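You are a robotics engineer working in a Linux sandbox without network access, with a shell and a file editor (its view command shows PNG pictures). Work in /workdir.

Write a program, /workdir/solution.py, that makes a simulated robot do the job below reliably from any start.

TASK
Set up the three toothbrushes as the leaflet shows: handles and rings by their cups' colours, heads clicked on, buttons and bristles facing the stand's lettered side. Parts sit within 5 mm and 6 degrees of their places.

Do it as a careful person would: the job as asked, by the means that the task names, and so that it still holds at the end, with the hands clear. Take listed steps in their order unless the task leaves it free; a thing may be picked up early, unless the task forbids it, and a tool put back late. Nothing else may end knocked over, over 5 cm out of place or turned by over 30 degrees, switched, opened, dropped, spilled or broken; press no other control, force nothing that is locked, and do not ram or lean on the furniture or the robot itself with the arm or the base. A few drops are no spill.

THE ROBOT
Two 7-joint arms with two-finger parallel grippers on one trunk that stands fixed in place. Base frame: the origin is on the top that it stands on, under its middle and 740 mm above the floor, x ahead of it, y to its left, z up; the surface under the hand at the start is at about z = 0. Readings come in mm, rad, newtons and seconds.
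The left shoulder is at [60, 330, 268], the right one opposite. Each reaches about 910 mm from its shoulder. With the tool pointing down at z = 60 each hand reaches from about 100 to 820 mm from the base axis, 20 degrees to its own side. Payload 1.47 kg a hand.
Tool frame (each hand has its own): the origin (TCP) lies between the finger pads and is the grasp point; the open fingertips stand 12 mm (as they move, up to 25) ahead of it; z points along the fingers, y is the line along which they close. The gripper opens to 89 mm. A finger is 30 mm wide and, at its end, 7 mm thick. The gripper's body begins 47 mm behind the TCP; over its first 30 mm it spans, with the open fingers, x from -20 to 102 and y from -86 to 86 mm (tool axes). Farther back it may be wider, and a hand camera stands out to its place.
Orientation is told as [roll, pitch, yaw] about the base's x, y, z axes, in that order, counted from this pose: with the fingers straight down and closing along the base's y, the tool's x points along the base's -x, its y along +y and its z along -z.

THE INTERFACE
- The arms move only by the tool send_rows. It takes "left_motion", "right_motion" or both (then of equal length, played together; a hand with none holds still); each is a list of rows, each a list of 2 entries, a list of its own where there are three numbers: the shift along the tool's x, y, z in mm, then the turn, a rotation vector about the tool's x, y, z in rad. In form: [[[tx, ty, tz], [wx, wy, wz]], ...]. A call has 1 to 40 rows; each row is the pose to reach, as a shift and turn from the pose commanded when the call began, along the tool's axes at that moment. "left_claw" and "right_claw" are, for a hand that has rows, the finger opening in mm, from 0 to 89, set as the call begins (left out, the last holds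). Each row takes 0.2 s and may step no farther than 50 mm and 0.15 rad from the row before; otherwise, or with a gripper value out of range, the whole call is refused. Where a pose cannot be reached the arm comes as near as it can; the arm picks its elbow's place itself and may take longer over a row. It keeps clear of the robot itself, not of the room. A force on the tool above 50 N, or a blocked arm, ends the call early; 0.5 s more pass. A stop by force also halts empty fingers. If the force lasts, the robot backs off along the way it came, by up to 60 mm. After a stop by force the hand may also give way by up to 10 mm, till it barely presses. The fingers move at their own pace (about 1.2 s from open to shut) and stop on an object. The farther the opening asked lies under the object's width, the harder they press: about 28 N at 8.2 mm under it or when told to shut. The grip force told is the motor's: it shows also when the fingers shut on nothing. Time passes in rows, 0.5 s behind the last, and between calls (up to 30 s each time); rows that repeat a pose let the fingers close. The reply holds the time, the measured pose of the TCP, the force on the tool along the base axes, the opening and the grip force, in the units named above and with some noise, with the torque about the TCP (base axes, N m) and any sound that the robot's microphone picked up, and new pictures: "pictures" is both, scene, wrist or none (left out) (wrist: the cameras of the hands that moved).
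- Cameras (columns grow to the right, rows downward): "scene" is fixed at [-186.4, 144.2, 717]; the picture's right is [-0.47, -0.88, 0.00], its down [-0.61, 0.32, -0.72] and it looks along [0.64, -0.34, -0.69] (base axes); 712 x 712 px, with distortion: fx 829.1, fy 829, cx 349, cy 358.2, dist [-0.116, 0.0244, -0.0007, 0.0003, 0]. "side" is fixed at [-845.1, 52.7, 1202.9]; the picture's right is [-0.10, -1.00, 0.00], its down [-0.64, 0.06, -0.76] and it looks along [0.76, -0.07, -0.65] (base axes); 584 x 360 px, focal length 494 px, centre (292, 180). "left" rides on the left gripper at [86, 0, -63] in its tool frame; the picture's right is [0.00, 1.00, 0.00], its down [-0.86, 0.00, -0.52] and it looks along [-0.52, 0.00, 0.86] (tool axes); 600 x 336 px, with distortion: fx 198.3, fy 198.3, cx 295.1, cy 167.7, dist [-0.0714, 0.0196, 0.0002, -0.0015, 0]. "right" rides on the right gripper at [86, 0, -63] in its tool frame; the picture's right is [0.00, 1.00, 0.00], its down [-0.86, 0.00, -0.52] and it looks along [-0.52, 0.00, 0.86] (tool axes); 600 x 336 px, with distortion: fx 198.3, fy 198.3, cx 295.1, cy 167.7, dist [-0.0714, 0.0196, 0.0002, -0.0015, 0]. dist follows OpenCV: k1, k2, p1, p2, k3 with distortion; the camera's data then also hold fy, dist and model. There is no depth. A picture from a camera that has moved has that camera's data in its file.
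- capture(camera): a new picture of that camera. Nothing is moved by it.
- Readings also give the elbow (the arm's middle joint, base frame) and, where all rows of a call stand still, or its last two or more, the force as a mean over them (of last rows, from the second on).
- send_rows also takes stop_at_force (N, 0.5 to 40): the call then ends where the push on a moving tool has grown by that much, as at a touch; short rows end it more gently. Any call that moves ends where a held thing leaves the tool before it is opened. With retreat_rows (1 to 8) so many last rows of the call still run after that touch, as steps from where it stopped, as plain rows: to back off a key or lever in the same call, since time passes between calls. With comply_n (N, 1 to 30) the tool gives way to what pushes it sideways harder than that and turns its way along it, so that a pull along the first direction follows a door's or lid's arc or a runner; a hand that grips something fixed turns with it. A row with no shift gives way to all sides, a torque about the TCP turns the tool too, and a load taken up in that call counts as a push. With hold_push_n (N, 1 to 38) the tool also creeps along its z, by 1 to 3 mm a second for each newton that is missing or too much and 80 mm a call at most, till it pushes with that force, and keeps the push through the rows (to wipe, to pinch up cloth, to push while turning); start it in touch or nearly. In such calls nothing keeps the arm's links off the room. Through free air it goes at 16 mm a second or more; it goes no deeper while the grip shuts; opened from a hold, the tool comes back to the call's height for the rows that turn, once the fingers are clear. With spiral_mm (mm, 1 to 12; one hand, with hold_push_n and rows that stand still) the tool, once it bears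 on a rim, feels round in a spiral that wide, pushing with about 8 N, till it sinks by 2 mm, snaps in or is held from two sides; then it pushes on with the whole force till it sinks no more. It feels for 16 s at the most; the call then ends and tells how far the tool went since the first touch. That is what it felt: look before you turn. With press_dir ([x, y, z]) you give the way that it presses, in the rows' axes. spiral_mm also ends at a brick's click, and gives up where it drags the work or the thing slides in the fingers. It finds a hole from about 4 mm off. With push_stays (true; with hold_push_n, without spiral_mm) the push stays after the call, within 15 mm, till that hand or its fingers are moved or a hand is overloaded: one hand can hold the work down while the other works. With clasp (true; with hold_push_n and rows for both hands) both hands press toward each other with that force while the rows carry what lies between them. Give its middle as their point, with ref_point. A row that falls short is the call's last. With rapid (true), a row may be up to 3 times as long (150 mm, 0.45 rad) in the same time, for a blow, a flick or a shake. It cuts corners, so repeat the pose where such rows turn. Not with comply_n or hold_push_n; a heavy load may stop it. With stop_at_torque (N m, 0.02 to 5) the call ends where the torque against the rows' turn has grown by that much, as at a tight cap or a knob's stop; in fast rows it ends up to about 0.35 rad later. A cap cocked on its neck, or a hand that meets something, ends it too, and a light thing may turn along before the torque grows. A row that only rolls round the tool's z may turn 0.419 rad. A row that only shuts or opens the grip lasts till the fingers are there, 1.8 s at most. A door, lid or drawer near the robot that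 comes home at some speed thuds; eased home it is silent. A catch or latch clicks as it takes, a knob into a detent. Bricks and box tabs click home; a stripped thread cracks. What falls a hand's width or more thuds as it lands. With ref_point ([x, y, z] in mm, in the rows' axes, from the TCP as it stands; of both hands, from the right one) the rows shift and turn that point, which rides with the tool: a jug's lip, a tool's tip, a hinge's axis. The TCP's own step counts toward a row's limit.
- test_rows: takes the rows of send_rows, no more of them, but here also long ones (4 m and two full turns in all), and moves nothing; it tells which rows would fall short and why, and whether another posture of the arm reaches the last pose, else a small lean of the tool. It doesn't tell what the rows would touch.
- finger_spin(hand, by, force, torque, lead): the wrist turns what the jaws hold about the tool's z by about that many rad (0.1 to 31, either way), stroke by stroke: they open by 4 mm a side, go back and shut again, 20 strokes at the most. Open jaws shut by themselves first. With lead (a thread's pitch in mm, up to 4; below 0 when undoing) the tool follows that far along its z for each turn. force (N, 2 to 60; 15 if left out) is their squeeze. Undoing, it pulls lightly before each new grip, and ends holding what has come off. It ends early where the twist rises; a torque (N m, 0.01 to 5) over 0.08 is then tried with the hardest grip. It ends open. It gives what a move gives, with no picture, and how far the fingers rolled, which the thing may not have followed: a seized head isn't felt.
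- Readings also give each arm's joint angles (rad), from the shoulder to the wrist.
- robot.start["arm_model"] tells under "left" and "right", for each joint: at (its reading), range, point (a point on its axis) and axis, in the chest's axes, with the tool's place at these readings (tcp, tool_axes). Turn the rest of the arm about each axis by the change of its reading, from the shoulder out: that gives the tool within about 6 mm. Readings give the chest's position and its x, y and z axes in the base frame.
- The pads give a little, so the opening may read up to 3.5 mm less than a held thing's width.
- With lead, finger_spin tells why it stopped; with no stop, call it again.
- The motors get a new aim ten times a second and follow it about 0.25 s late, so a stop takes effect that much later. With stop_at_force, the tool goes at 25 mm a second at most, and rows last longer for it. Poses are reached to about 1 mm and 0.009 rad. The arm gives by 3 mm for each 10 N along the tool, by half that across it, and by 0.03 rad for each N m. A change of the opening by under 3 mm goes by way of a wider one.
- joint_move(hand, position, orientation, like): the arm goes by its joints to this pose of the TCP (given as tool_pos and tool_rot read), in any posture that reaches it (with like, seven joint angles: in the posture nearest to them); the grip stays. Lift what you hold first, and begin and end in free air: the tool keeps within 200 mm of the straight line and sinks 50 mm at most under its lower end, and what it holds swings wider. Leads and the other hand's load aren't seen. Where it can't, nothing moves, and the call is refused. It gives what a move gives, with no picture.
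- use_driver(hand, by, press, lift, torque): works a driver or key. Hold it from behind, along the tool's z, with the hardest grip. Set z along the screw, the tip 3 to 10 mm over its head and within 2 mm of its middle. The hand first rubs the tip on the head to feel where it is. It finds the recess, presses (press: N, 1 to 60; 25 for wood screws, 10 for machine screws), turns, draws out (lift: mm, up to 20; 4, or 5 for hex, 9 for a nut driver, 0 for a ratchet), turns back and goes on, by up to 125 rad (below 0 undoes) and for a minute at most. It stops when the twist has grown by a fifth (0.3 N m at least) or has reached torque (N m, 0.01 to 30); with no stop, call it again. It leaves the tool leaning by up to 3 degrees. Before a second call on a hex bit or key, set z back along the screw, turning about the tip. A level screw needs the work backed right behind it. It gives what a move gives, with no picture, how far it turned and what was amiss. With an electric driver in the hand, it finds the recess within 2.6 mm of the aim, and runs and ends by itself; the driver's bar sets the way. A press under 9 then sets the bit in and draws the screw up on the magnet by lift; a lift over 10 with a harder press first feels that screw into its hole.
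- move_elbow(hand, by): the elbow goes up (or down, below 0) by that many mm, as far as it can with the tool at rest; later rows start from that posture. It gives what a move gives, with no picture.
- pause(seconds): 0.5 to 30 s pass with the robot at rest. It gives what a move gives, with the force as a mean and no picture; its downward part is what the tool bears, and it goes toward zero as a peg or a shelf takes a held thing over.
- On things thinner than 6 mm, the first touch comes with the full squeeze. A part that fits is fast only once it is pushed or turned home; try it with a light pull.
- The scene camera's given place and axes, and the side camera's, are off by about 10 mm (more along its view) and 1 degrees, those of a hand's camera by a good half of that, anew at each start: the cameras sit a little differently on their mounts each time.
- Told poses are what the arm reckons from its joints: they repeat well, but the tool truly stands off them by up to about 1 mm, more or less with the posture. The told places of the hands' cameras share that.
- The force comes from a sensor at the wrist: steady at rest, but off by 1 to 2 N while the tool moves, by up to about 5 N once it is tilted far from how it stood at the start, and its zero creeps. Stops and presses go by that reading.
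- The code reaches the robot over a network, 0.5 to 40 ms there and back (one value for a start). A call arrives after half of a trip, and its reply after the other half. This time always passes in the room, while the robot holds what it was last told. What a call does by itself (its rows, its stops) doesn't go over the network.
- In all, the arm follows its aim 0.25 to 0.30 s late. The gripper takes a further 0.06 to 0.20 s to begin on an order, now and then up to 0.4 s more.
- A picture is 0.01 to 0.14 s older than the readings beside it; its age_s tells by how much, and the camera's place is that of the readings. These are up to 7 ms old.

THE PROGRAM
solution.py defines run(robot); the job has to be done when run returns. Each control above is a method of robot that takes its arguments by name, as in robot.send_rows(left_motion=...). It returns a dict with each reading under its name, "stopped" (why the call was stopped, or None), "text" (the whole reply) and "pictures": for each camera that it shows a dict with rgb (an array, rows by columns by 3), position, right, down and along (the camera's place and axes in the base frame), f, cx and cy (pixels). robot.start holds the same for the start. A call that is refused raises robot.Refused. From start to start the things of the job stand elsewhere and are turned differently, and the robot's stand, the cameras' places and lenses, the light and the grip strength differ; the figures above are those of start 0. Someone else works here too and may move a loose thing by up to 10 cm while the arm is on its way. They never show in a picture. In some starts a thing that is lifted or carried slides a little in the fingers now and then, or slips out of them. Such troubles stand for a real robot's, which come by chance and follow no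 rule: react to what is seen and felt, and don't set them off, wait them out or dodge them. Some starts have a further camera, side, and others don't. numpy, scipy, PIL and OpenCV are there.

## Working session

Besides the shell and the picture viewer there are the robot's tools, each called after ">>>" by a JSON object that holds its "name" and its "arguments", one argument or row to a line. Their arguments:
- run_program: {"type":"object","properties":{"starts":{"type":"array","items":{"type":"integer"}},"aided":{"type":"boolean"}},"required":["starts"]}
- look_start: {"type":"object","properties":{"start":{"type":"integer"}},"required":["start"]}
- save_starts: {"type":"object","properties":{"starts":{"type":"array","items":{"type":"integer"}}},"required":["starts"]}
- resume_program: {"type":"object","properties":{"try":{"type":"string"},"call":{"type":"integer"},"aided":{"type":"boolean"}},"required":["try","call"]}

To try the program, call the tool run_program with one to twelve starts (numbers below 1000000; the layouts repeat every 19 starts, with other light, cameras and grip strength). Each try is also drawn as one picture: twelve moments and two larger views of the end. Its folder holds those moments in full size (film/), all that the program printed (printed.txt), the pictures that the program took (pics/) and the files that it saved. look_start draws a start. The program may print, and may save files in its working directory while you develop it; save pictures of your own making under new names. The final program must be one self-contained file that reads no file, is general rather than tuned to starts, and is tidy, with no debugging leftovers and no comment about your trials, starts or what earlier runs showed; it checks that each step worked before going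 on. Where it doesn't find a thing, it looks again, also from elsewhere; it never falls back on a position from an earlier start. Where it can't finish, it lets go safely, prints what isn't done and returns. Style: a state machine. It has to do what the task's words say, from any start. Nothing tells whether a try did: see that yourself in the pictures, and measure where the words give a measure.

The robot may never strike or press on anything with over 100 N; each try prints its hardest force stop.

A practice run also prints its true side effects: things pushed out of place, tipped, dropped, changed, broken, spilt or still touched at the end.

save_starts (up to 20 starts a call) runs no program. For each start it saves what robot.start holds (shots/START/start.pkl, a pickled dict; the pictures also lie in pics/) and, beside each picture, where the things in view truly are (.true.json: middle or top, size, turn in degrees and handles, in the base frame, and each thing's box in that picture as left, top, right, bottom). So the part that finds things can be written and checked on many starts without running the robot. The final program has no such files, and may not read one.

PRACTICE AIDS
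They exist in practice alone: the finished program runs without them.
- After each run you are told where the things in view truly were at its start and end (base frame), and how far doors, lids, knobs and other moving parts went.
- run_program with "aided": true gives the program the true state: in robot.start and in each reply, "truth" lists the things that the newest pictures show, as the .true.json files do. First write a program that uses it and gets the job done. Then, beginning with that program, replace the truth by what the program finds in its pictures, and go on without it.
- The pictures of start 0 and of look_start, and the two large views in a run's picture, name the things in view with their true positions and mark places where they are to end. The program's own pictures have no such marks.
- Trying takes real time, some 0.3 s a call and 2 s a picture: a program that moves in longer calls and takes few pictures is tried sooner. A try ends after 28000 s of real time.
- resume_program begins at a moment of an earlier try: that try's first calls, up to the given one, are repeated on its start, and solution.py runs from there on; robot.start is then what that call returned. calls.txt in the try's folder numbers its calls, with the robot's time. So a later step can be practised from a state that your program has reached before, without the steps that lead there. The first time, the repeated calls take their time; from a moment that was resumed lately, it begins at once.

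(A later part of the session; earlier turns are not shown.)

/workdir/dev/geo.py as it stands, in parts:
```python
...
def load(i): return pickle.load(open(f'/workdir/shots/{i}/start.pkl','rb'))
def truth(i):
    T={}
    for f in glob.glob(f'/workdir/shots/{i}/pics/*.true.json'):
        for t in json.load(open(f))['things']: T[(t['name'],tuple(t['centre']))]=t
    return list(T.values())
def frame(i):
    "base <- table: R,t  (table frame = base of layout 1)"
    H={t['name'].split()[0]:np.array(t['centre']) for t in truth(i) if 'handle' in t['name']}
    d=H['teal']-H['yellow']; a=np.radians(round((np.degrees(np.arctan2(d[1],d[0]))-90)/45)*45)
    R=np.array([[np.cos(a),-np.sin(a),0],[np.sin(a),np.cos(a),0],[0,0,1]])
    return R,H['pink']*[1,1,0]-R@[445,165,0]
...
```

View /tmp/a.png

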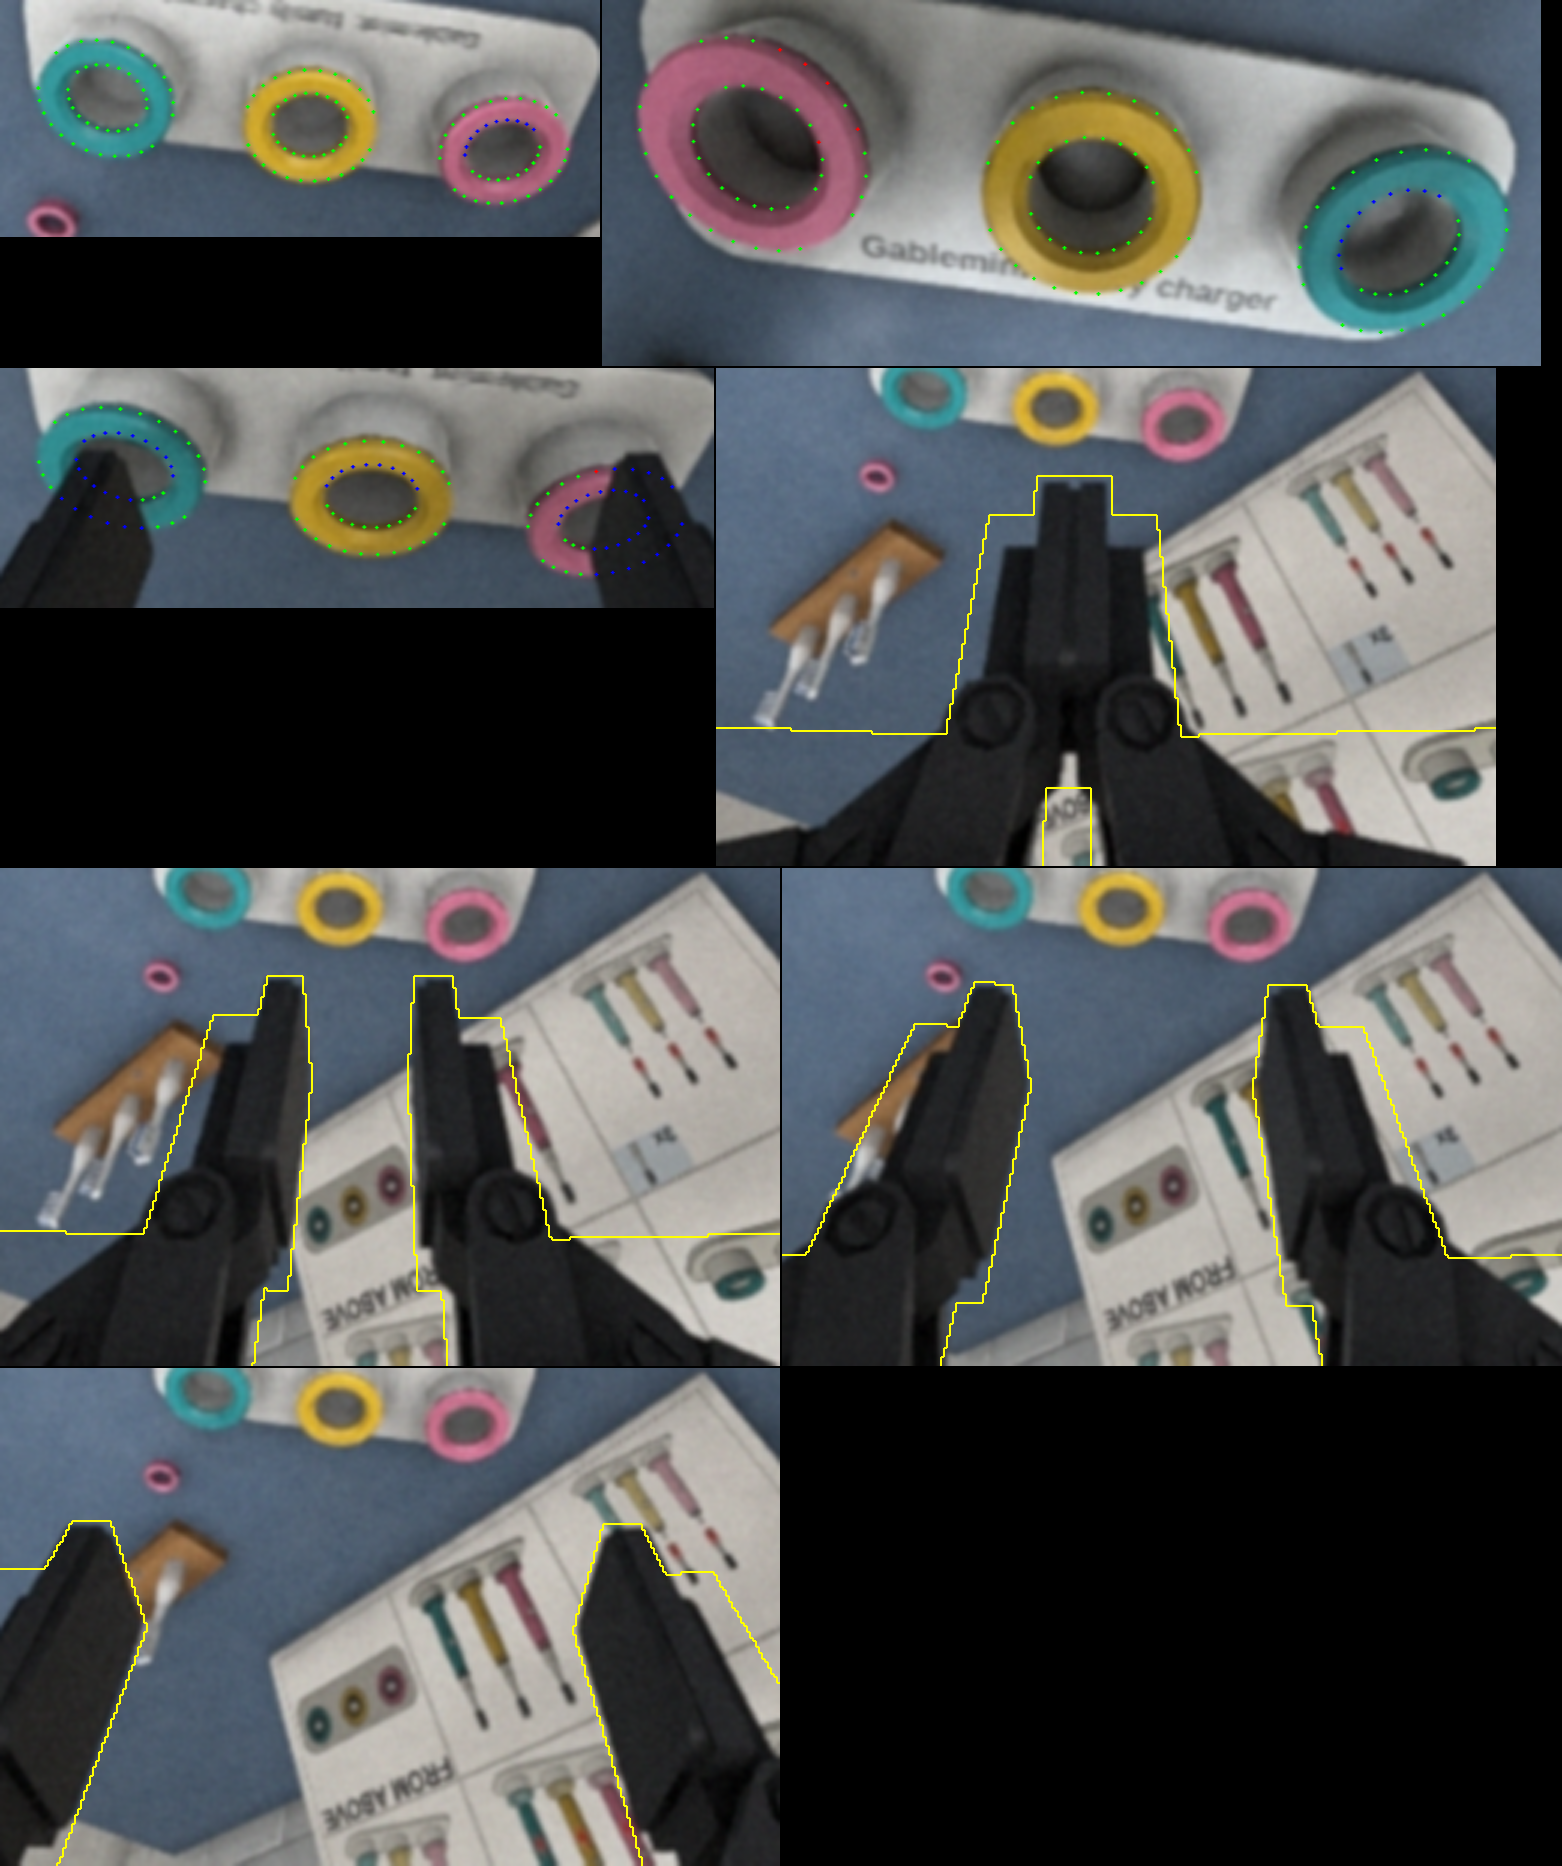

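```bash
cd /workdir; ls dev runs; cat dev/p1_geometry.py dev/p2_view.py
```

```text
dev:
geo.py
lib0.py
m1.py
mont.py
off.py
p1_geometry.py
p2_view.py
tmp_fing.py

runs:
002_start0
003_start16
004_start16
005_start16
006_start0
007_start0
008_start0
009_start5
010_start0
import itertools
from enum import Enum, auto

import cv2
import numpy as np
from scipy.spatial.transform import Rotation

UP = np.array([0.0, 0.0, 1.0])
TOOL_DOWN = np.diag([-1.0, 1.0, -1.0])
COLOURS = ("yellow", "pink", "teal")


# ----------------------------------------------------------------------------
# Geometry (mm and rad, base frame unless said otherwise)
# ----------------------------------------------------------------------------

def rad(degrees):
    return np.radians(degrees)


def wrap(angle):
    return (angle + np.pi) % (2 * np.pi) - np.pi


def norm(v):
    return np.linalg.norm(v, axis=-1)


def unit(v):
    return v / np.maximum(norm(v), 1e-9)[..., None]


def bearing(v):
    return np.arctan2(v[..., 1], v[..., 0])


def level(angle):
    """The level unit vector with this bearing."""
    return np.stack([np.cos(angle), np.sin(angle), np.zeros_like(angle, float)], -1)


def turn(x, y, z):
    """The matrix of a rotation vector."""
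    return cv2.Rodrigues(np.array([x, y, z], float))[0]


def swing(a, b):
    """The shortest rotation that takes the unit vector a to b."""
    axis = np.cross(a, b)
    return turn(*unit(axis) * np.arctan2(norm(axis), a @ b))


def aim(heading, lean=0.0):
    """Tool axes with the camera looking along heading and the fingers tipped that way by lean."""
    return turn(0, 0, heading) @ turn(0, -lean, 0) @ TOOL_DOWN


def lattice(*axes):
    """Every combination of the given coordinates, one to a row."""
    return np.stack(np.meshgrid(*axes, indexing="ij"), -1).reshape(-1, len(axes)).astype(float)


class Pose:
    """A place p and axes R (columns); calling it maps its own points to the outer frame."""

    def __init__(self, p=(0, 0, 0), R=None):
        self.p = np.array(p, float)
        self.R = np.eye(3) if R is None else R

    def __call__(self, points):
        return np.asarray(points, float) @ self.R.T + self.p

    def __matmul__(self, other):
        return Pose(self(other.p), self.R @ other.R)

    def inverse(self):
        return Pose(-self.R.T @ self.p, self.R.T)

    def local(self, points):
        return (np.asarray(points, float) - self.p) @ self.R

    def shifted(self, by):
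        return Pose(self.p + by, self.R)

    def nudged(self, step, pivot=0.0):
        """Shifted and turned along its own axes, about a point on its z."""
        R = turn(*step[3:6])
        return self @ Pose(step[:3] + pivot * (UP - R[:, 2]), R)

    def spun(self, angle):
        return Pose(self.p, self.R @ turn(0, 0, angle))

    @property
    def axis(self):
        return self.R[:, 2]

    @property
    def tilt(self):
        return np.arccos(np.clip(self.R[2, 2], -1, 1))

    @property
    def yaw(self):
        return bearing(self.R[:, 0])


def upright(p, yaw=0.0):
    return Pose(p, turn(0, 0, yaw))


# ----------------------------------------------------------------------------
# Pictures and model fitting
# ----------------------------------------------------------------------------

BENCH_RGB = np.array([84.0, 100.0, 118.0])
# Mixes of red, green and blue in which each paint stands out from its surroundings.
CHANNELS = {"pink": (1, -2, 1), "yellow": (0, 1, -1), "teal": (-1, 1, 0), "blue": (-1, 0, 1),
            "white": (0.5, 0, 0.5), "wood": (1, 0, -1)}
# Hue range (degrees) and least saturation of each paint.
PAINTS = {"pink": (305, 360, 0.25), "yellow": (39, 66, 0.5), "teal": (160, 194, 0.38),
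          "wood": (15, 38, 0.35), "bench": (196, 235, 0.14), "blue": (196, 235, 0.5)}


class View:
    """A picture of a hand camera, with the tool's pose and opening at that moment."""

    def __init__(self, picture, arm):
        self.arm, self.tool, self.gap = arm, arm.pose, arm.gap
        axes = np.column_stack([picture[k] for k in ("right", "down", "along")])
        self.told = Pose(picture["position"], Rotation.from_matrix(axes).as_matrix())
        self.focal = np.array([picture["f"], picture.get("fy", picture["f"])], float)
        self.centre = np.array([picture["cx"], picture["cy"]], float)
        self.dist = np.array(picture.get("dist", np.zeros(5)), float)
        rgb = cv2.GaussianBlur(picture["rgb"].astype(np.float32), (0, 0), 0.6)
        red, green, blue = rgb.transpose(2, 0, 1)
        bench = (blue > red + 5) & (blue > green + 2) & (green > red) & (green > 40)
        if bench.mean() > 0.05:
            rgb *= (BENCH_RGB / np.median(rgb[bench], axis=0)).astype(np.float32)
        self.rgb = rgb
        self.hsv = cv2.cvtColor(rgb, cv2.COLOR_RGB2HSV)
        self.size = np.array(rgb.shape[1::-1])

    @property
    def camera(self):
        return self.told @ self.arm.mount

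    def project(self, points):
        """Pixels of the points; those behind or far beside the camera fall outside the picture."""
        q = self.camera.local(points)
        x, y = np.moveaxis(np.clip(q[..., :2] / np.maximum(q[..., 2:], 1e-3), -3, 3), -1, 0)
        k1, k2, p1, p2, k3 = self.dist
        r2 = x * x + y * y
        gain = 1 + r2 * (k1 + r2 * (k2 + r2 * k3))
        uv = np.stack([x * gain + 2 * p1 * x * y + p2 * (r2 + 2 * x * x),
                       y * gain + 2 * p2 * x * y + p1 * (r2 + 2 * y * y)], -1)
        return np.where(q[..., 2:] > 1, uv * self.focal + self.centre, -1e3)

    def rays(self, pixels):
        matrix = np.array([[self.focal[0], 0, self.centre[0]], [0, self.focal[1], self.centre[1]], [0, 0, 1]])
        xy = cv2.undistortPoints(np.asarray(pixels, float).reshape(-1, 1, 2), matrix, self.dist)[:, 0]
        return unit(np.column_stack([xy, np.ones(len(xy))]) @ self.camera.R.T)

    def channel(self, name):
        return self.rgb @ np.array(CHANNELS[name], np.float32)

    def paint(self, name):
        """1 where the picture has this paint, else 0."""
        hue, saturation, value = self.hsv.transpose(2, 0, 1)
        if name == "white":
            return ((saturation < 0.2) & (value > 125)).astype(np.float32)
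        low, high, least = PAINTS[name]
        return ((hue >= low) & (hue <= high) & (saturation > least) & (value > 45)).astype(np.float32)

    def open_area(self):
        """1 where the hand's own fingers don't hide the scene."""
        area = np.ones(self.rgb.shape[:2], np.float32)
        for low, high in finger_boxes(self.gap):
            corners = self.project(self.tool(lattice(*zip(low, high))))
            cv2.fillConvexPoly(area, cv2.convexHull(np.round(corners).astype(np.int32)), 0)
        return area if self.arm.calibrated else cv2.erode(area, np.ones((31, 31)))


def sample(image, pixels):
    """The image's values at the pixels; 0 outside."""
    flat = pixels.reshape(-1, 2).astype(np.float32)
    rows = np.pad(flat, ((0, -len(flat) % 256 or 256), (0, 0))).reshape(-1, 256, 2)
    return cv2.remap(image, rows, None, cv2.INTER_LINEAR).ravel()[:len(flat)].reshape(pixels.shape[:-1])


class Edge:
    """A model's edge: points along it, and beside each a point on the side where the channel is high."""

    def __init__(self, channel, points, beside, valid=True):
        self.channel, self.points, self.beside = channel, points, beside
        self.valid = np.broadcast_to(valid, len(points))


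def around(pose, radius, z, angles):
    return pose(level(angles) * np.asarray(radius, float)[..., None] + np.asarray(z, float)[..., None] * UP)


def arc(channel, pose, radius, z, middle, half, count, hole=False, rise=0.0):
    """Part of a circle about the pose's z, painted inside (outside for a hole) and toward rise."""
    angles = middle + np.linspace(-half, half, count)
    return Edge(channel, around(pose, radius, z, angles),
                around(pose, radius + (0.5 if hole else -0.5), z + rise, angles))


def flanks(channel, pose, profile, heights, eye):
    """The two sides of a turned body's outline; profile lists (z, radius)."""
    z, r = np.transpose(profile)
    radius = np.interp(heights, z, r)
    slope = np.interp(heights + 0.5, z, r) - np.interp(heights - 0.5, z, r)
    eye = pose.local(eye)
    cosine = (radius + slope * (eye[2] - heights)) / max(norm(eye[:2]), 1.0)
    offset = np.arccos(np.clip(cosine, -0.99, 0.99))
    return [Edge(channel, around(pose, radius, heights, a), around(pose, radius - 0.5, heights, a),
                 np.abs(cosine) < 0.8) for a in (bearing(eye) + offset, bearing(eye) - offset)]


def end_arc(channel, pose, radius, z, outward, eye, count=12, half=1.25):
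    """The arc that closes a turned body's outline at its upper (outward 1) or lower (-1) end."""
    eye = pose.local(eye)
    face_seen = (eye[2] - z) * outward > 0
    return arc(channel, pose, radius, z, bearing(eye) + np.pi * face_seen, half, count, rise=-0.5 * outward)


def find_edges(view, edges, reach):
    """For each edge point: the picture's edge near it, its normal, and a weight (0 for none, nan if hidden)."""
    steps = np.arange(-reach - 1, reach + 1.01, 0.5)
    middles = steps[2:-2]
    area, channels, found = view.open_area(), {}, []
    for edge in edges:
        if edge.channel not in channels:
            channels[edge.channel] = view.channel(edge.channel)
        pixels = view.project(edge.points)
        normal = unit(np.gradient(pixels, axis=0))[:, ::-1] * (1, -1)
        normal *= np.sign(np.sum(normal * (pixels - view.project(edge.beside)), 1))[:, None]
        values = sample(channels[edge.channel], pixels[:, None] + normal[:, None] * steps[:, None])
        fall = (values[:, :-4] + values[:, 1:-3] - values[:, 3:-1] - values[:, 4:]) / 3
        best = np.argmax(fall * (1 - 0.4 * (middles / reach) ** 2), 1)
        inner = np.clip(best, 1, len(middles) - 2)
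        before, peak, after = (fall[np.arange(len(best)), inner + k] for k in (-1, 0, 1))
        shift = middles[inner] + 0.25 * np.clip((after - before) / np.maximum(2 * peak - before - after, 1e-3), -2, 2)
        weight = np.where((best == inner) & (peak > 4), np.minimum(peak / 15, 1), 0)
        shown = edge.valid & (sample(area, pixels + normal) > 0.9) & (sample(area, pixels) > 0.9)
        found.append((pixels + normal * shift[:, None], normal, np.where(shown, weight, np.nan)))
    return [np.concatenate(column) for column in zip(*found)]


def fit(outline, views, spread, reaches=(6, 4, 2.5, 2, 2), start=None):
    """Fits the parameters of outline(x, view) to the views' edges, with x near 0 within spread.

    Returns x and, for each view, the share of its unhidden edge points that agree.
    """
    spread = np.array(spread, float)
    x = np.zeros(len(spread)) if start is None else np.array(start, float)
    for reach in reaches:
        found = [find_edges(view, outline(x, view), reach) for view in views]
        target, normal, weight = (np.concatenate(column) for column in zip(*found))

        def misses(at):
            pixels = [view.project(np.concatenate([e.points for e in outline(at, view)])) for view in views]
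            return np.sum((np.concatenate(pixels) - target) * normal, 1)

        miss = misses(x)
        slopes = np.column_stack([(misses(x + step) - miss) * 100 for step in np.diag(spread / 100)])
        for scale in (reach / 2, reach / 4, reach / 5):
            trust = np.nan_to_num(weight) / (1 + (miss / scale) ** 2)
            step = np.linalg.solve(slopes.T * trust @ slopes + np.eye(len(x)), -slopes.T * trust @ miss - x / spread)
            x, miss = x + step * spread, miss + slopes @ step
    cuts = np.cumsum([len(w) for _, _, w in found])[:-1]
    agree = np.split((np.nan_to_num(weight) > 0) & (np.abs(miss) < 0.9), cuts)
    shown = np.split(np.isfinite(weight), cuts)
    return x, np.array([a.sum() / max(s.sum(), 0.3 * len(s)) for a, s in zip(agree, shown)])
```

```bash
cd /workdir; cat dev/tmp_fing.py dev/off.py dev/m1.py dev/lib0.py dev/geo.py dev/mont.py
```

```text
def fingertip(gap):
    return np.interp(gap,[0,12,22,42,60,89],[25.3,25.3,25.0,23.7,21,12])
def finger_boxes(gap):
    tip,half=fingertip(gap),gap/2
    boxes=[((-15,half,tip-43),(15,half+7,tip)),((-15,half+4,tip-62),(15,half+15,tip-11)),((-19,half+8,tip-75),(19,half+60,tip-52))]
    return boxes+[((l[0],-h[1],l[2]),(h[0],-l[1],h[2])) for l,h in boxes]
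import sys, json, glob, pickle, os
from PIL import Image
_here=os.path.dirname(__file__)
for _f in sorted(glob.glob(_here+'/p[0-9]_*.py')): exec(open(_f).read(),globals())
if 'finger_boxes' not in globals(): exec(open(_here+'/tmp_fing.py').read(),globals())
NOM=Pose([86,0,-63.2],np.column_stack([[0,1,0],[-.8559,0,-.5171],[-.5171,0,.8559]]))
class FakeArm:
    def __init__(s,name='x'): s.mount=Pose(); s.calibrated=False; s.name=name
def rawview(path,arm,gap):
    c=json.load(open(path+'.json')); c['rgb']=cv2.imread(path+'.png')[:,:,::-1].copy()
    arm.pose=Pose(c['position'],np.column_stack([c[k] for k in ('right','down','along')]))@NOM.inverse(); arm.gap=gap
    v=View(c,arm); v.path=path; return v
def draw(view,edges,scale=4,pad=12,box=None,reach=2):
    px=view.project(np.concatenate([e.points for e in edges])) if edges else np.zeros((0,2))
    if box is None:
        ok=(px>0).all(1)&(px<view.size).all(1); q=px[ok] if ok.any() else np.array([[300,168.]])
        lo=np.maximum(q.min(0)-pad,0).astype(int); hi=np.minimum(q.max(0)+pad,view.size).astype(int)
    else: lo=np.array(box[:2]); hi=np.array(box[2:])
    im=cv2.resize(np.clip(view.rgb[lo[1]:hi[1],lo[0]:hi[0]],0,255).astype(np.uint8),None,fx=scale,fy=scale,interpolation=cv2.INTER_CUBIC)
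    if edges:
        t,n,w=find_edges(view,edges,reach)
        for p,q,ww in zip(px,t,w):
            good=ww>0 and norm(p-q)<.9
            cv2.circle(im,tuple(np.round(((p-lo+.5)*scale-.5)*4).astype(int)),5,(0,255,0) if good else ((0,0,255) if np.isnan(ww) else (255,0,0)),-1,cv2.LINE_AA,2)
    return im
def sheet(ims,out='/tmp/a.png',W=1900):
    x=y=h=0; pos=[]
    for im in ims:
        if x+im.shape[1]>W and x>0: x=0; y+=h+2; h=0
        pos.append((x,y)); x+=im.shape[1]+2; h=max(h,im.shape[0])
    M=Image.new('RGB',(min(W,max(p[0]+i.shape[1] for p,i in zip(pos,ims))),y+h))
    for im,p in zip(ims,pos): M.paste(Image.fromarray(im),p)
    M.save(out)
np.set_printoptions(precision=2,suppress=True,linewidth=170)
exec(open('dev/off.py').read().replace('os.path.dirname(__file__)',"'dev'"))
P=sorted(f[:-4] for f in glob.glob('runs/010_start0/pics/*_left.png'))[1:]
gaps=[89]*11+[50]*5+[24.4]*4+[60.5]*6+[0,12,22,35,50,70,89]
arm=FakeArm(); V=[rawview(p,arm,g) for p,g in zip(P,gaps)]; print(len(P),len(gaps))
S0=upright([430,-117,0],rad(-99))@Pose([0,6,0])
def rims(st,view,sh):
    eye=view.camera.p; E=[]
    for k,c in ((-1,'pink'),(0,'yellow'),(1,'teal')):
        cup=st@Pose([k*(75+sh[0]),0,0])
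        E+=[end_arc(c,cup,24.5+sh[1],33+sh[2],1,eye),end_arc(c,cup,24.5+sh[3],29+sh[4],-1,eye)]
        b=bearing(cup.local(eye))
        e=cup.local(eye); steep=norm(e[:2])<0.8*(e[2]-34)
        a=arc(c,cup,14.8+sh[5],30+sh[6],b,1.25,10,hole=True); a.valid=np.full(10,steep)
        E+=[a,arc(c,cup,14.8+sh[5],30+sh[6],b+np.pi,1.25,10,hole=True)]
    return E
def out(x,v):
    arm.mount=Pose().nudged(x[:6]); return rims(S0.nudged([x[6],x[7],0,0,0,x[8]]),v,x[9:])
x,q=fit(out,V[:10],[5,5,5,.01,.01,.01,5,5,.05]+[.001]*7,reaches=(8,6,4,3)); print(x,q)
arm.calibrated=True
x,q=fit(out,V[:10],[5,5,5,.01,.01,.01,5,5,.05]+[1,2,.001,2,2,2,2],reaches=(3,2,2,2),start=x); print(x[:3],np.degrees(x[3:6]),x[6:8],np.degrees(x[8]),x[9:],q)
out(x,V[0])
if __name__=='__main__':
    ims=[draw(v,out(x,v),3) for v in (V[0],V[5],V[8])]
    for v in V[-7:]:
        im=draw(v,[],3,box=(170,170,430,336)); m=cv2.resize(v.open_area()[170:336,170:430],None,fx=3,fy=3); im[(m>.2)&(m<.8)]=(255,255,0); ims.append(im)
    sheet(ims[:3]+ims[3::2])
    pickle.dump(x[:6],open('/tmp/mount0L.pkl','wb'))
import numpy as np, cv2, pickle
from scipy.spatial.transform import Rotation as Rot
R0=np.diag([-1.,1.,-1.])
def rz(a): return Rot.from_euler('z',a).as_matrix()
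def ry(a): return Rot.from_euler('y',a).as_matrix()
def ori(yaw,lean=0.):
    # yaw about base z; lean>0 tips the fingers toward the heading
    return rz(np.radians(yaw))@ry(-np.radians(lean))@R0
class Arm:
    def __init__(s,robot,name):
        s.r=robot; s.n=name; s.upd(robot.start); s.cp=s.p; s.cR=s.R
    def upd(s,rep):
        s.rep=rep
        s.p=np.array(rep[s.n+'_tool_pos'],float)
        s.R=Rot.from_euler('xyz',rep[s.n+'_tool_rot']).as_matrix()@R0
        return rep
    def rows(s,p,R,step=40,astep=0.14):
        d=s.cR.T@(np.array(p,float)-s.cp); w=Rot.from_matrix(s.cR.T@R).as_rotvec()
        n=int(max(1,np.ceil(np.linalg.norm(d)/step),np.ceil(np.linalg.norm(w)/astep)))
        return [[(d*k/n).tolist(),(w*k/n).tolist()] for k in range(1,n+1)]
    def go(s,p,R=None,claw=None,step=40,hold=0,**kw):
        R=s.cR if R is None else R
        rows=s.rows(p,R,step)
        rows+= [rows[-1]]*hold
        a={s.n+'_motion':rows}
        if claw is not None: a[s.n+'_claw']=claw
        rep=s.upd(s.r.send_rows(**a,**kw))
        s.cp=np.array(p,float); s.cR=R
        if rep['stopped'] or 'out of reach' in rep['text']: s.cp=s.p; s.cR=s.R
        X=[l[:110] for l in rep['text'].split('\n') if not l.startswith(('left_','right_','chest','time')) and 'joints allow' not in l]
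        print(s.n[0],np.round(p,1),'err',np.round(s.p-p,1),np.round(np.degrees(Rot.from_matrix(s.R@R.T).as_rotvec()),1),'F',rep[s.n+'_ft_force'],'gap',rep[s.n+'_finger_gap'],rep[s.n+'_grip_force'],*X)
        return rep
    def campose(s,campos,R):
        return np.array(campos,float)-R@np.array([86,0,-63.])
    def look(s,target,yaw,lean,dist):
        R=ori(yaw,lean); al=R@np.array([-.5174,0,.8557])
        return s.campose(np.array(target)-al*dist,R),R
    def snap(s):
        return s.r.capture(camera=s.n)
def tr(robot,name,cam='scene'):
    t=[x for x in robot.capture(camera=cam)['truth'] if name in x['name']]
    for x in t: print('   TRUE',x['name'],x['centre'],x['yaw'],x['tilt'],x['foot_top_z'])
    return t
def extra(rep):
    print('     ',[l for l in rep['text'].split('\n') if not l.startswith(('left_','right_','chest','time'))])
def turn(A,d):
    n=int(np.ceil(abs(d)/20)); 
    if n: A.upd(A.r.send_rows(**{A.n+'_motion':[[[0,0,0],[0,0,-np.radians(d)*k/n]] for k in range(1,n+1)]}))
import numpy as np, cv2, pickle, json, glob
def load(i): return pickle.load(open(f'/workdir/shots/{i}/start.pkl','rb'))
def truth(i):
    T={}
    for f in glob.glob(f'/workdir/shots/{i}/pics/*.true.json'):
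        for t in json.load(open(f))['things']: T[(t['name'],tuple(t['centre']))]=t
    return list(T.values())
def frame(i):
    "base <- table: R,t  (table frame = base of layout 1)"
    H={t['name'].split()[0]:np.array(t['centre']) for t in truth(i) if 'handle' in t['name']}
    d=H['teal']-H['yellow']; a=np.radians(round((np.degrees(np.arctan2(d[1],d[0]))-90)/45)*45)
    R=np.array([[np.cos(a),-np.sin(a),0],[np.sin(a),np.cos(a),0],[0,0,1]])
    return R,H['pink']*[1,1,0]-R@[445,165,0]
def proj(c,P):
    M=np.array([c['right'],c['down'],c['along']]); q=(np.atleast_2d(P)-c['position'])@M.T
    K=np.array([[c['f'],0,c['cx']],[0,c.get('fy',c['f']),c['cy']],[0,0,1]])
    uv=cv2.projectPoints(q,np.zeros(3),np.zeros(3),K,np.array(c.get('dist',np.zeros(5)),float))[0][:,0]
    return uv,q[:,2]
def pic(path):
    c=json.load(open(path+'.json'))
    for k in ('position','right','down','along'): c[k]=np.array(c[k],float)
    c['rgb']=cv2.imread(path+'.png')[:,:,::-1].copy(); return c
def ortho(c,centre,yaw,z,w,h,s):
    a=np.radians(yaw); ex=np.array([np.cos(a),np.sin(a),0]); ey=np.array([-np.sin(a),np.cos(a),0])
    X,Y=np.meshgrid(np.arange(-w,w,1/s),-np.arange(-h,h,1/s))
    P=np.array([centre[0],centre[1],z])+X[...,None]*ex+Y[...,None]*ey
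    uv,_=proj(c,P.reshape(-1,3)); uv=uv.reshape(*X.shape,2).astype(np.float32)
    im=cv2.remap(c['rgb'],uv[...,0],uv[...,1],cv2.INTER_CUBIC)
    return im
def grid(im,w,h,s,step=10):
    im=im.copy()
    for x in np.arange(-(w//step)*step,w,step):
        for y in np.arange(-(h//step)*step,h,step): cv2.circle(im,(int((x+w)*s),int((h-y)*s)),2 if x==0 or y==0 else 1,(255,0,0),-1)
    return im
import sys
from PIL import Image, ImageDraw
def mont(files,out,cols=2,scale=1.0,crop=None):
    ims=[Image.open(f).convert('RGB') for f in files]
    if crop: ims=[i.crop(crop) for i in ims]
    ims=[i.resize((int(i.width*scale),int(i.height*scale)),Image.BICUBIC) for i in ims]
    w=max(i.width for i in ims); h=max(i.height for i in ims)
    M=Image.new('RGB',(w*cols,h*((len(ims)+cols-1)//cols)))
    for k,i in enumerate(ims):
        ImageDraw.Draw(i).text((3,3),files[k].split('/')[-1],fill=(255,255,0))
        M.paste(i,((k%cols)*w,(k//cols)*h))
    M.save(out)
if __name__=='__main__':
    a=sys.argv
    crop=tuple(map(int,a[4].split(','))) if a[4]!='-' else None
    mont(a[5:],a[1],int(a[2]),float(a[3]),crop)
```

```bash
cd /workdir; ls start0/pics; cat shots/0/pics/*scene.true.json | head -c 3500; echo; ls runs/007_start0/pics | head -150 | tr '\n' ' '; ls runs/008_start0/pics | tr '\n' ' '; ls runs/010_start0/pics | tr '\n' ' '; cat solution.py | head -80
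```

```text
000_left.json
000_left.png
000_right.json
000_right.png
000_scene.json
000_scene.png
000_side.json
000_side.png
{"time_s": 0.0, "things": [{"name": "charging stand", "centre": [430.0, -117.0, 17.0], "size": [230.0, 80.0, 34.0], "yaw": -99.0, "tilt": 0, "foot_top_z": [0.0, 34.0], "box": [207, 361, 406, 459]}, {"name": "pink toothbrush handle", "centre": [269.0, 78.0, 88.0], "size": [28.0, 28.0, 166.0], "yaw": -15.0, "tilt": 0, "foot_top_z": [5.0, 171.0], "box": [164, 479, 212, 588]}, {"name": "pink ring", "centre": [511.0, -245.0, 4.0], "size": [23.0, 23.0, 8.0], "yaw": -56.0, "tilt": 0, "foot_top_z": [0.0, 8.0], "box": [360, 328, 378, 344]}, {"name": "yellow toothbrush handle", "centre": [318.0, 28.0, 88.0], "size": [28.0, 28.0, 166.0], "yaw": -70.0, "tilt": 0, "foot_top_z": [5.0, 171.0], "box": [198, 420, 240, 530]}, {"name": "yellow ring", "centre": [228.0, -176.0, 4.0], "size": [23.0, 23.0, 8.0], "yaw": -40.0, "tilt": 0, "foot_top_z": [0.0, 8.0], "box": [432, 505, 454, 527]}, {"name": "teal toothbrush handle", "centre": [219.0, 127.0, 88.0], "size": [28.0, 28.0, 166.0], "yaw": -35.0, "tilt": 0, "foot_top_z": [5.0, 171.0], "box": [126, 546, 182, 653]}, {"name": "teal ring", "centre": [257.0, -235.0, 4.0], "size": [23.0, 23.0, 8.0], "yaw": -79.0, "tilt": 0, "foot_top_z": [0.0, 8.0], "box": [464, 465, 485, 486]}, {"name": "brush head", "centre": [592.0, -248.0, 52.0], "size": [16.0, 19.0, 79.0], "yaw": -65.0, "tilt": 0, "foot_top_z": [12.0, 91.0], "box": [335, 245, 350, 298]}, {"name": "brush head", "centre": [636.0, -291.0, 52.0], "size": [16.0, 19.0, 79.0], "yaw": -30.0, "tilt": 0, "foot_top_z": [12.0, 91.0], "box": [348, 219, 363, 272]}, {"name": "brush head", "centre": [678.0, -334.0, 52.0], "size": [16.0, 19.0, 79.0], "yaw": -10.0, "tilt": 0, "foot_top_z":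 [12.0, 91.0], "box": [361, 196, 375, 247]}, {"name": "leaflet", "centre": [642.0, 26.0, 133.0], "size": [420.0, 193.0, 265.0], "yaw": -45.0, "tilt": 0, "foot_top_z": [0.0, 265.0], "box": [-23, 139, 265, 488]}]}
051_right.json 051_right.png 057_right.json 057_right.png 062_right.json 062_right.png 064_right.json 064_right.png 068_right.json 068_right.png 069_right.json 069_right.png 074_right.json 074_right.png 078_right.json 078_right.png 084_right.json 084_right.png 106_right.json 106_right.png 111_right.json 111_right.png 112_right.json 112_right.png 064_right.json 064_right.png 094_right.json 094_right.png 100_right.json 100_right.png 106_right.json 106_right.png 109_right.json 109_right.png 151_right.json 151_right.png 153_right.json 153_right.png 155_right.json 155_right.png 000_left.json 000_left.png 000_right.json 000_right.png 000_scene.json 000_scene.png 000_side.json 000_side.png 005_left.json 005_left.png 007_left.json 007_left.png 009_left.json 009_left.png 012_left.json 012_left.png 014_left.json 014_left.png 016_left.json 016_left.png 019_left.json 019_left.png 021_left.json 021_left.png 023_left.json 023_left.png 026_left.json 026_left.png 028_left.json 028_left.png 030_left.json 030_left.png 033_left.json 033_left.png 035_left.json 035_left.png 038_left.json 038_left.png 040_left.json 040_left.png 042_left.json 042_left.png 044_left.json 044_left.png 047_left.json 047_left.png 049_left.json 049_left.png 051_left.json 051_left.png 055_left.json 055_left.png 057_left.json 057_left.png 059_left.json 059_left.png 061_left.json 061_left.png 064_left.json 064_left.png 066_left.json 066_left.png 068_left.json 068_left.png 071_left.json 071_left.png 073_left.json 073_left.png 075_left.json 075_left.png 078_left.json 078_left.png 080_left.json 080_left.png import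 numpy as np, cv2, pickle
from scipy.spatial.transform import Rotation as Rot
R0=np.diag([-1.,1.,-1.])
def rz(a): return Rot.from_euler('z',a).as_matrix()
def ry(a): return Rot.from_euler('y',a).as_matrix()
def ori(yaw,lean=0.):
    # yaw about base z; lean>0 tips the fingers toward the heading
    return rz(np.radians(yaw))@ry(-np.radians(lean))@R0
class Arm:
    def __init__(s,robot,name):
        s.r=robot; s.n=name; s.upd(robot.start); s.cp=s.p; s.cR=s.R
    def upd(s,rep):
        s.rep=rep
        s.p=np.array(rep[s.n+'_tool_pos'],float)
        s.R=Rot.from_euler('xyz',rep[s.n+'_tool_rot']).as_matrix()@R0
        return rep
    def rows(s,p,R,step=40,astep=0.14):
        d=s.cR.T@(np.array(p,float)-s.cp); w=Rot.from_matrix(s.cR.T@R).as_rotvec()
        n=int(max(1,np.ceil(np.linalg.norm(d)/step),np.ceil(np.linalg.norm(w)/astep)))
        return [[(d*k/n).tolist(),(w*k/n).tolist()] for k in range(1,n+1)]
    def go(s,p,R=None,claw=None,step=40,hold=0,**kw):
        R=s.cR if R is None else R
        rows=s.rows(p,R,step)
        rows+= [rows[-1]]*hold
        a={s.n+'_motion':rows}
        if claw is not None: a[s.n+'_claw']=claw
        rep=s.upd(s.r.send_rows(**a,**kw))
        s.cp=np.array(p,float); s.cR=R
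        if rep['stopped'] or 'out of reach' in rep['text']: s.cp=s.p; s.cR=s.R
        X=[l[:110] for l in rep['text'].split('\n') if not l.startswith(('left_','right_','chest','time')) and 'joints allow' not in l]
        print(s.n[0],np.round(p,1),'err',np.round(s.p-p,1),np.round(np.degrees(Rot.from_matrix(s.R@R.T).as_rotvec()),1),'F',rep[s.n+'_ft_force'],'gap',rep[s.n+'_finger_gap'],rep[s.n+'_grip_force'],*X)
        return rep
    def campose(s,campos,R):
        return np.array(campos,float)-R@np.array([86,0,-63.])
    def look(s,target,yaw,lean,dist):
        R=ori(yaw,lean); al=R@np.array([-.5174,0,.8557])
        return s.campose(np.array(target)-al*dist,R),R
    def snap(s):
        return s.r.capture(camera=s.n)
def tr(robot,name,cam='scene'):
    t=[x for x in robot.capture(camera=cam)['truth'] if name in x['name']]
    for x in t: print('   TRUE',x['name'],x['centre'],x['yaw'],x['tilt'],x['foot_top_z'])
    return t
def extra(rep):
    print('     ',[l for l in rep['text'].split('\n') if not l.startswith(('left_','right_','chest','time'))])
def turn(A,d):
    n=int(np.ceil(abs(d)/20)); 
    if n: A.upd(A.r.send_rows(**{A.n+'_motion':[[[0,0,0],[0,0,-np.radians(d)*k/n]] for k in range(1,n+1)]}))
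def run(robot):
    L=Arm(robot,'left'); A=Arm(robot,'right')
    A.go([250,-620,330],ori(-40))
    L.go([430,-117,330],ori(0))
    def look(a,p,hd,ln=0,claw=None):
        h0=np.degrees(np.arctan2(-a.cR[1,0],-a.cR[0,0])); a.go(p,ori(hd,ln),claw=claw,hold=1); a.snap()
    for hd in (0,60,120,180,240): look(L,[400,-117,150],hd)
    for p,hd,ln in (([400,-117,90],180,0),([420,-150,150],90,-20),([380,-150,150],45,20),([380,-117,90],0,0),([330,-117,250],0,0)): look(L,p,hd,ln)
    look(L,[318,28,260],20); look(L,[318,28,200],20,0,50); look(L,[318,28,200],90); look(L,[318,28,200],-20); look(L,[318,28,200],20,25);look(L,[318,28,135],20,0)
    look(L,[318,28,135],20,0,0); L.go(L.cp,hold=5); L.snap()
    look(L,[318,28,190],20); look(L,[318,28,135.5],20); look(L,[318,28,135.5],20,0,60);L.go(L.cp,hold=3)
    look(L,[318,28,135],30,30); look(L,[318,28,120],30,55); look(L,[318,28,80],30,60); look(L,[318,28,135],30,30); look(L,[318,28,250],30,0)
    for g in (0,12,22,35,50,70,89):
        L.go([330,-100,250],ori(0),claw=g,hold=6); L.snap()
```

View /workdir/start0/pics/000_scene.png

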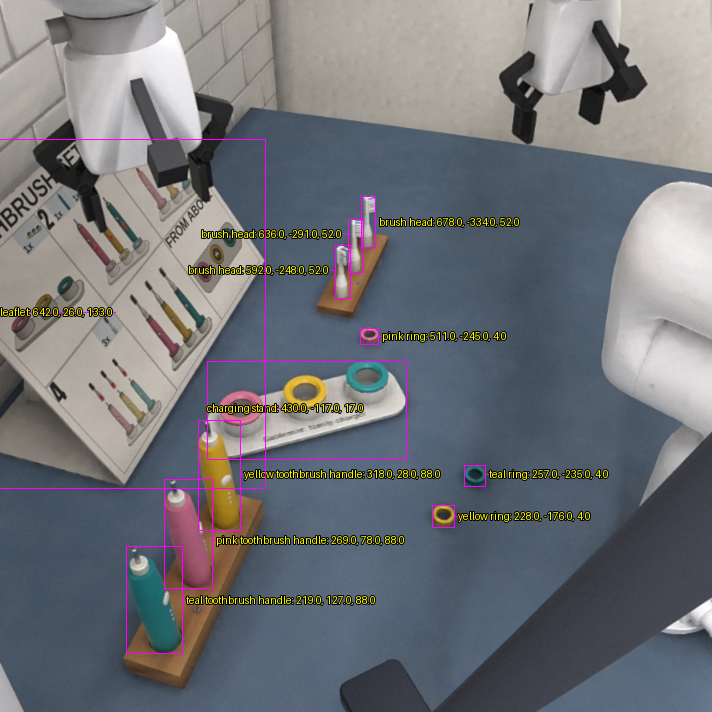

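```bash
cd /workdir; cat > dev/lay.py <<'EOF'
import sys; sys.path.insert(0,'dev')
from geo import *
from PIL import Image
ims=[]
S=0.36
for i in range(19):
    T=truth(i); st=load(i); R,t=frame(i)
    im=np.full((int(1300*S),int(1000*S),3),255,np.uint8)
    def px(p): return (int((p[0]+150)*S),int((650-p[1])*S))
    def box(c,sz,yaw,col,fill=1):
        a=np.radians(yaw); M=np.array([[np.cos(a),-np.sin(a)],[np.sin(a),np.cos(a)]])
        q=[px(np.array(c[:2])+M@(np.array(s)*np.array(sz[:2])/2)) for s in ((1,1),(1,-1),(-1,-1),(-1,1))]
        cv2.polylines(im,[np.array(q)],True,col,1,cv2.LINE_AA)
        f=np.array(c[:2])+M@np.array([0,-sz[1]/2-25]); cv2.line(im,px(c),px(f),col,1,cv2.LINE_AA)
    for s in (1,-1):
        cv2.circle(im,px((60,330*s)),int(60*S),(0,0,0),1); cv2.circle(im,px((60,330*s)),int(256*S),(200,200,200),1)
    cv2.line(im,px(R@[790,-1500,0]+t),px(R@[790,1500,0]+t),(0,0,0),2)
    cv2.line(im,px(R@[-500,-950,0]+t),px(R@[790,-950,0]+t),(0,0,0),2)
    for x in T:
        n=x['name']; col=(230,180,0) if 'yellow' in n else (230,60,150) if 'pink' in n else (0,150,150) if 'teal' in n else (90,90,90) if 'leaf' in n else (0,0,255)
        if 'ring' in n: cv2.circle(im,px(x['centre']),4,col,-1)
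        else: box(x['centre'],x['size'],x['yaw'],col)
    for h in ('left','right'): cv2.drawMarker(im,px(st[h+'_tool_pos']),(255,0,0),0,8)
    cv2.putText(im,str(i),(5,20),0,.7,(0,0,0),2); cv2.rectangle(im,(0,0),(im.shape[1]-1,im.shape[0]-1),(0,0,0))
    ims.append(im)
ims.append(np.full_like(ims[0],255))
Image.fromarray(np.vstack([np.hstack(ims[k*5:k*5+5]) for k in range(4)])).save('/tmp/a.png')
EOF
python3 dev/lay.py
```

```text
(no output)
```

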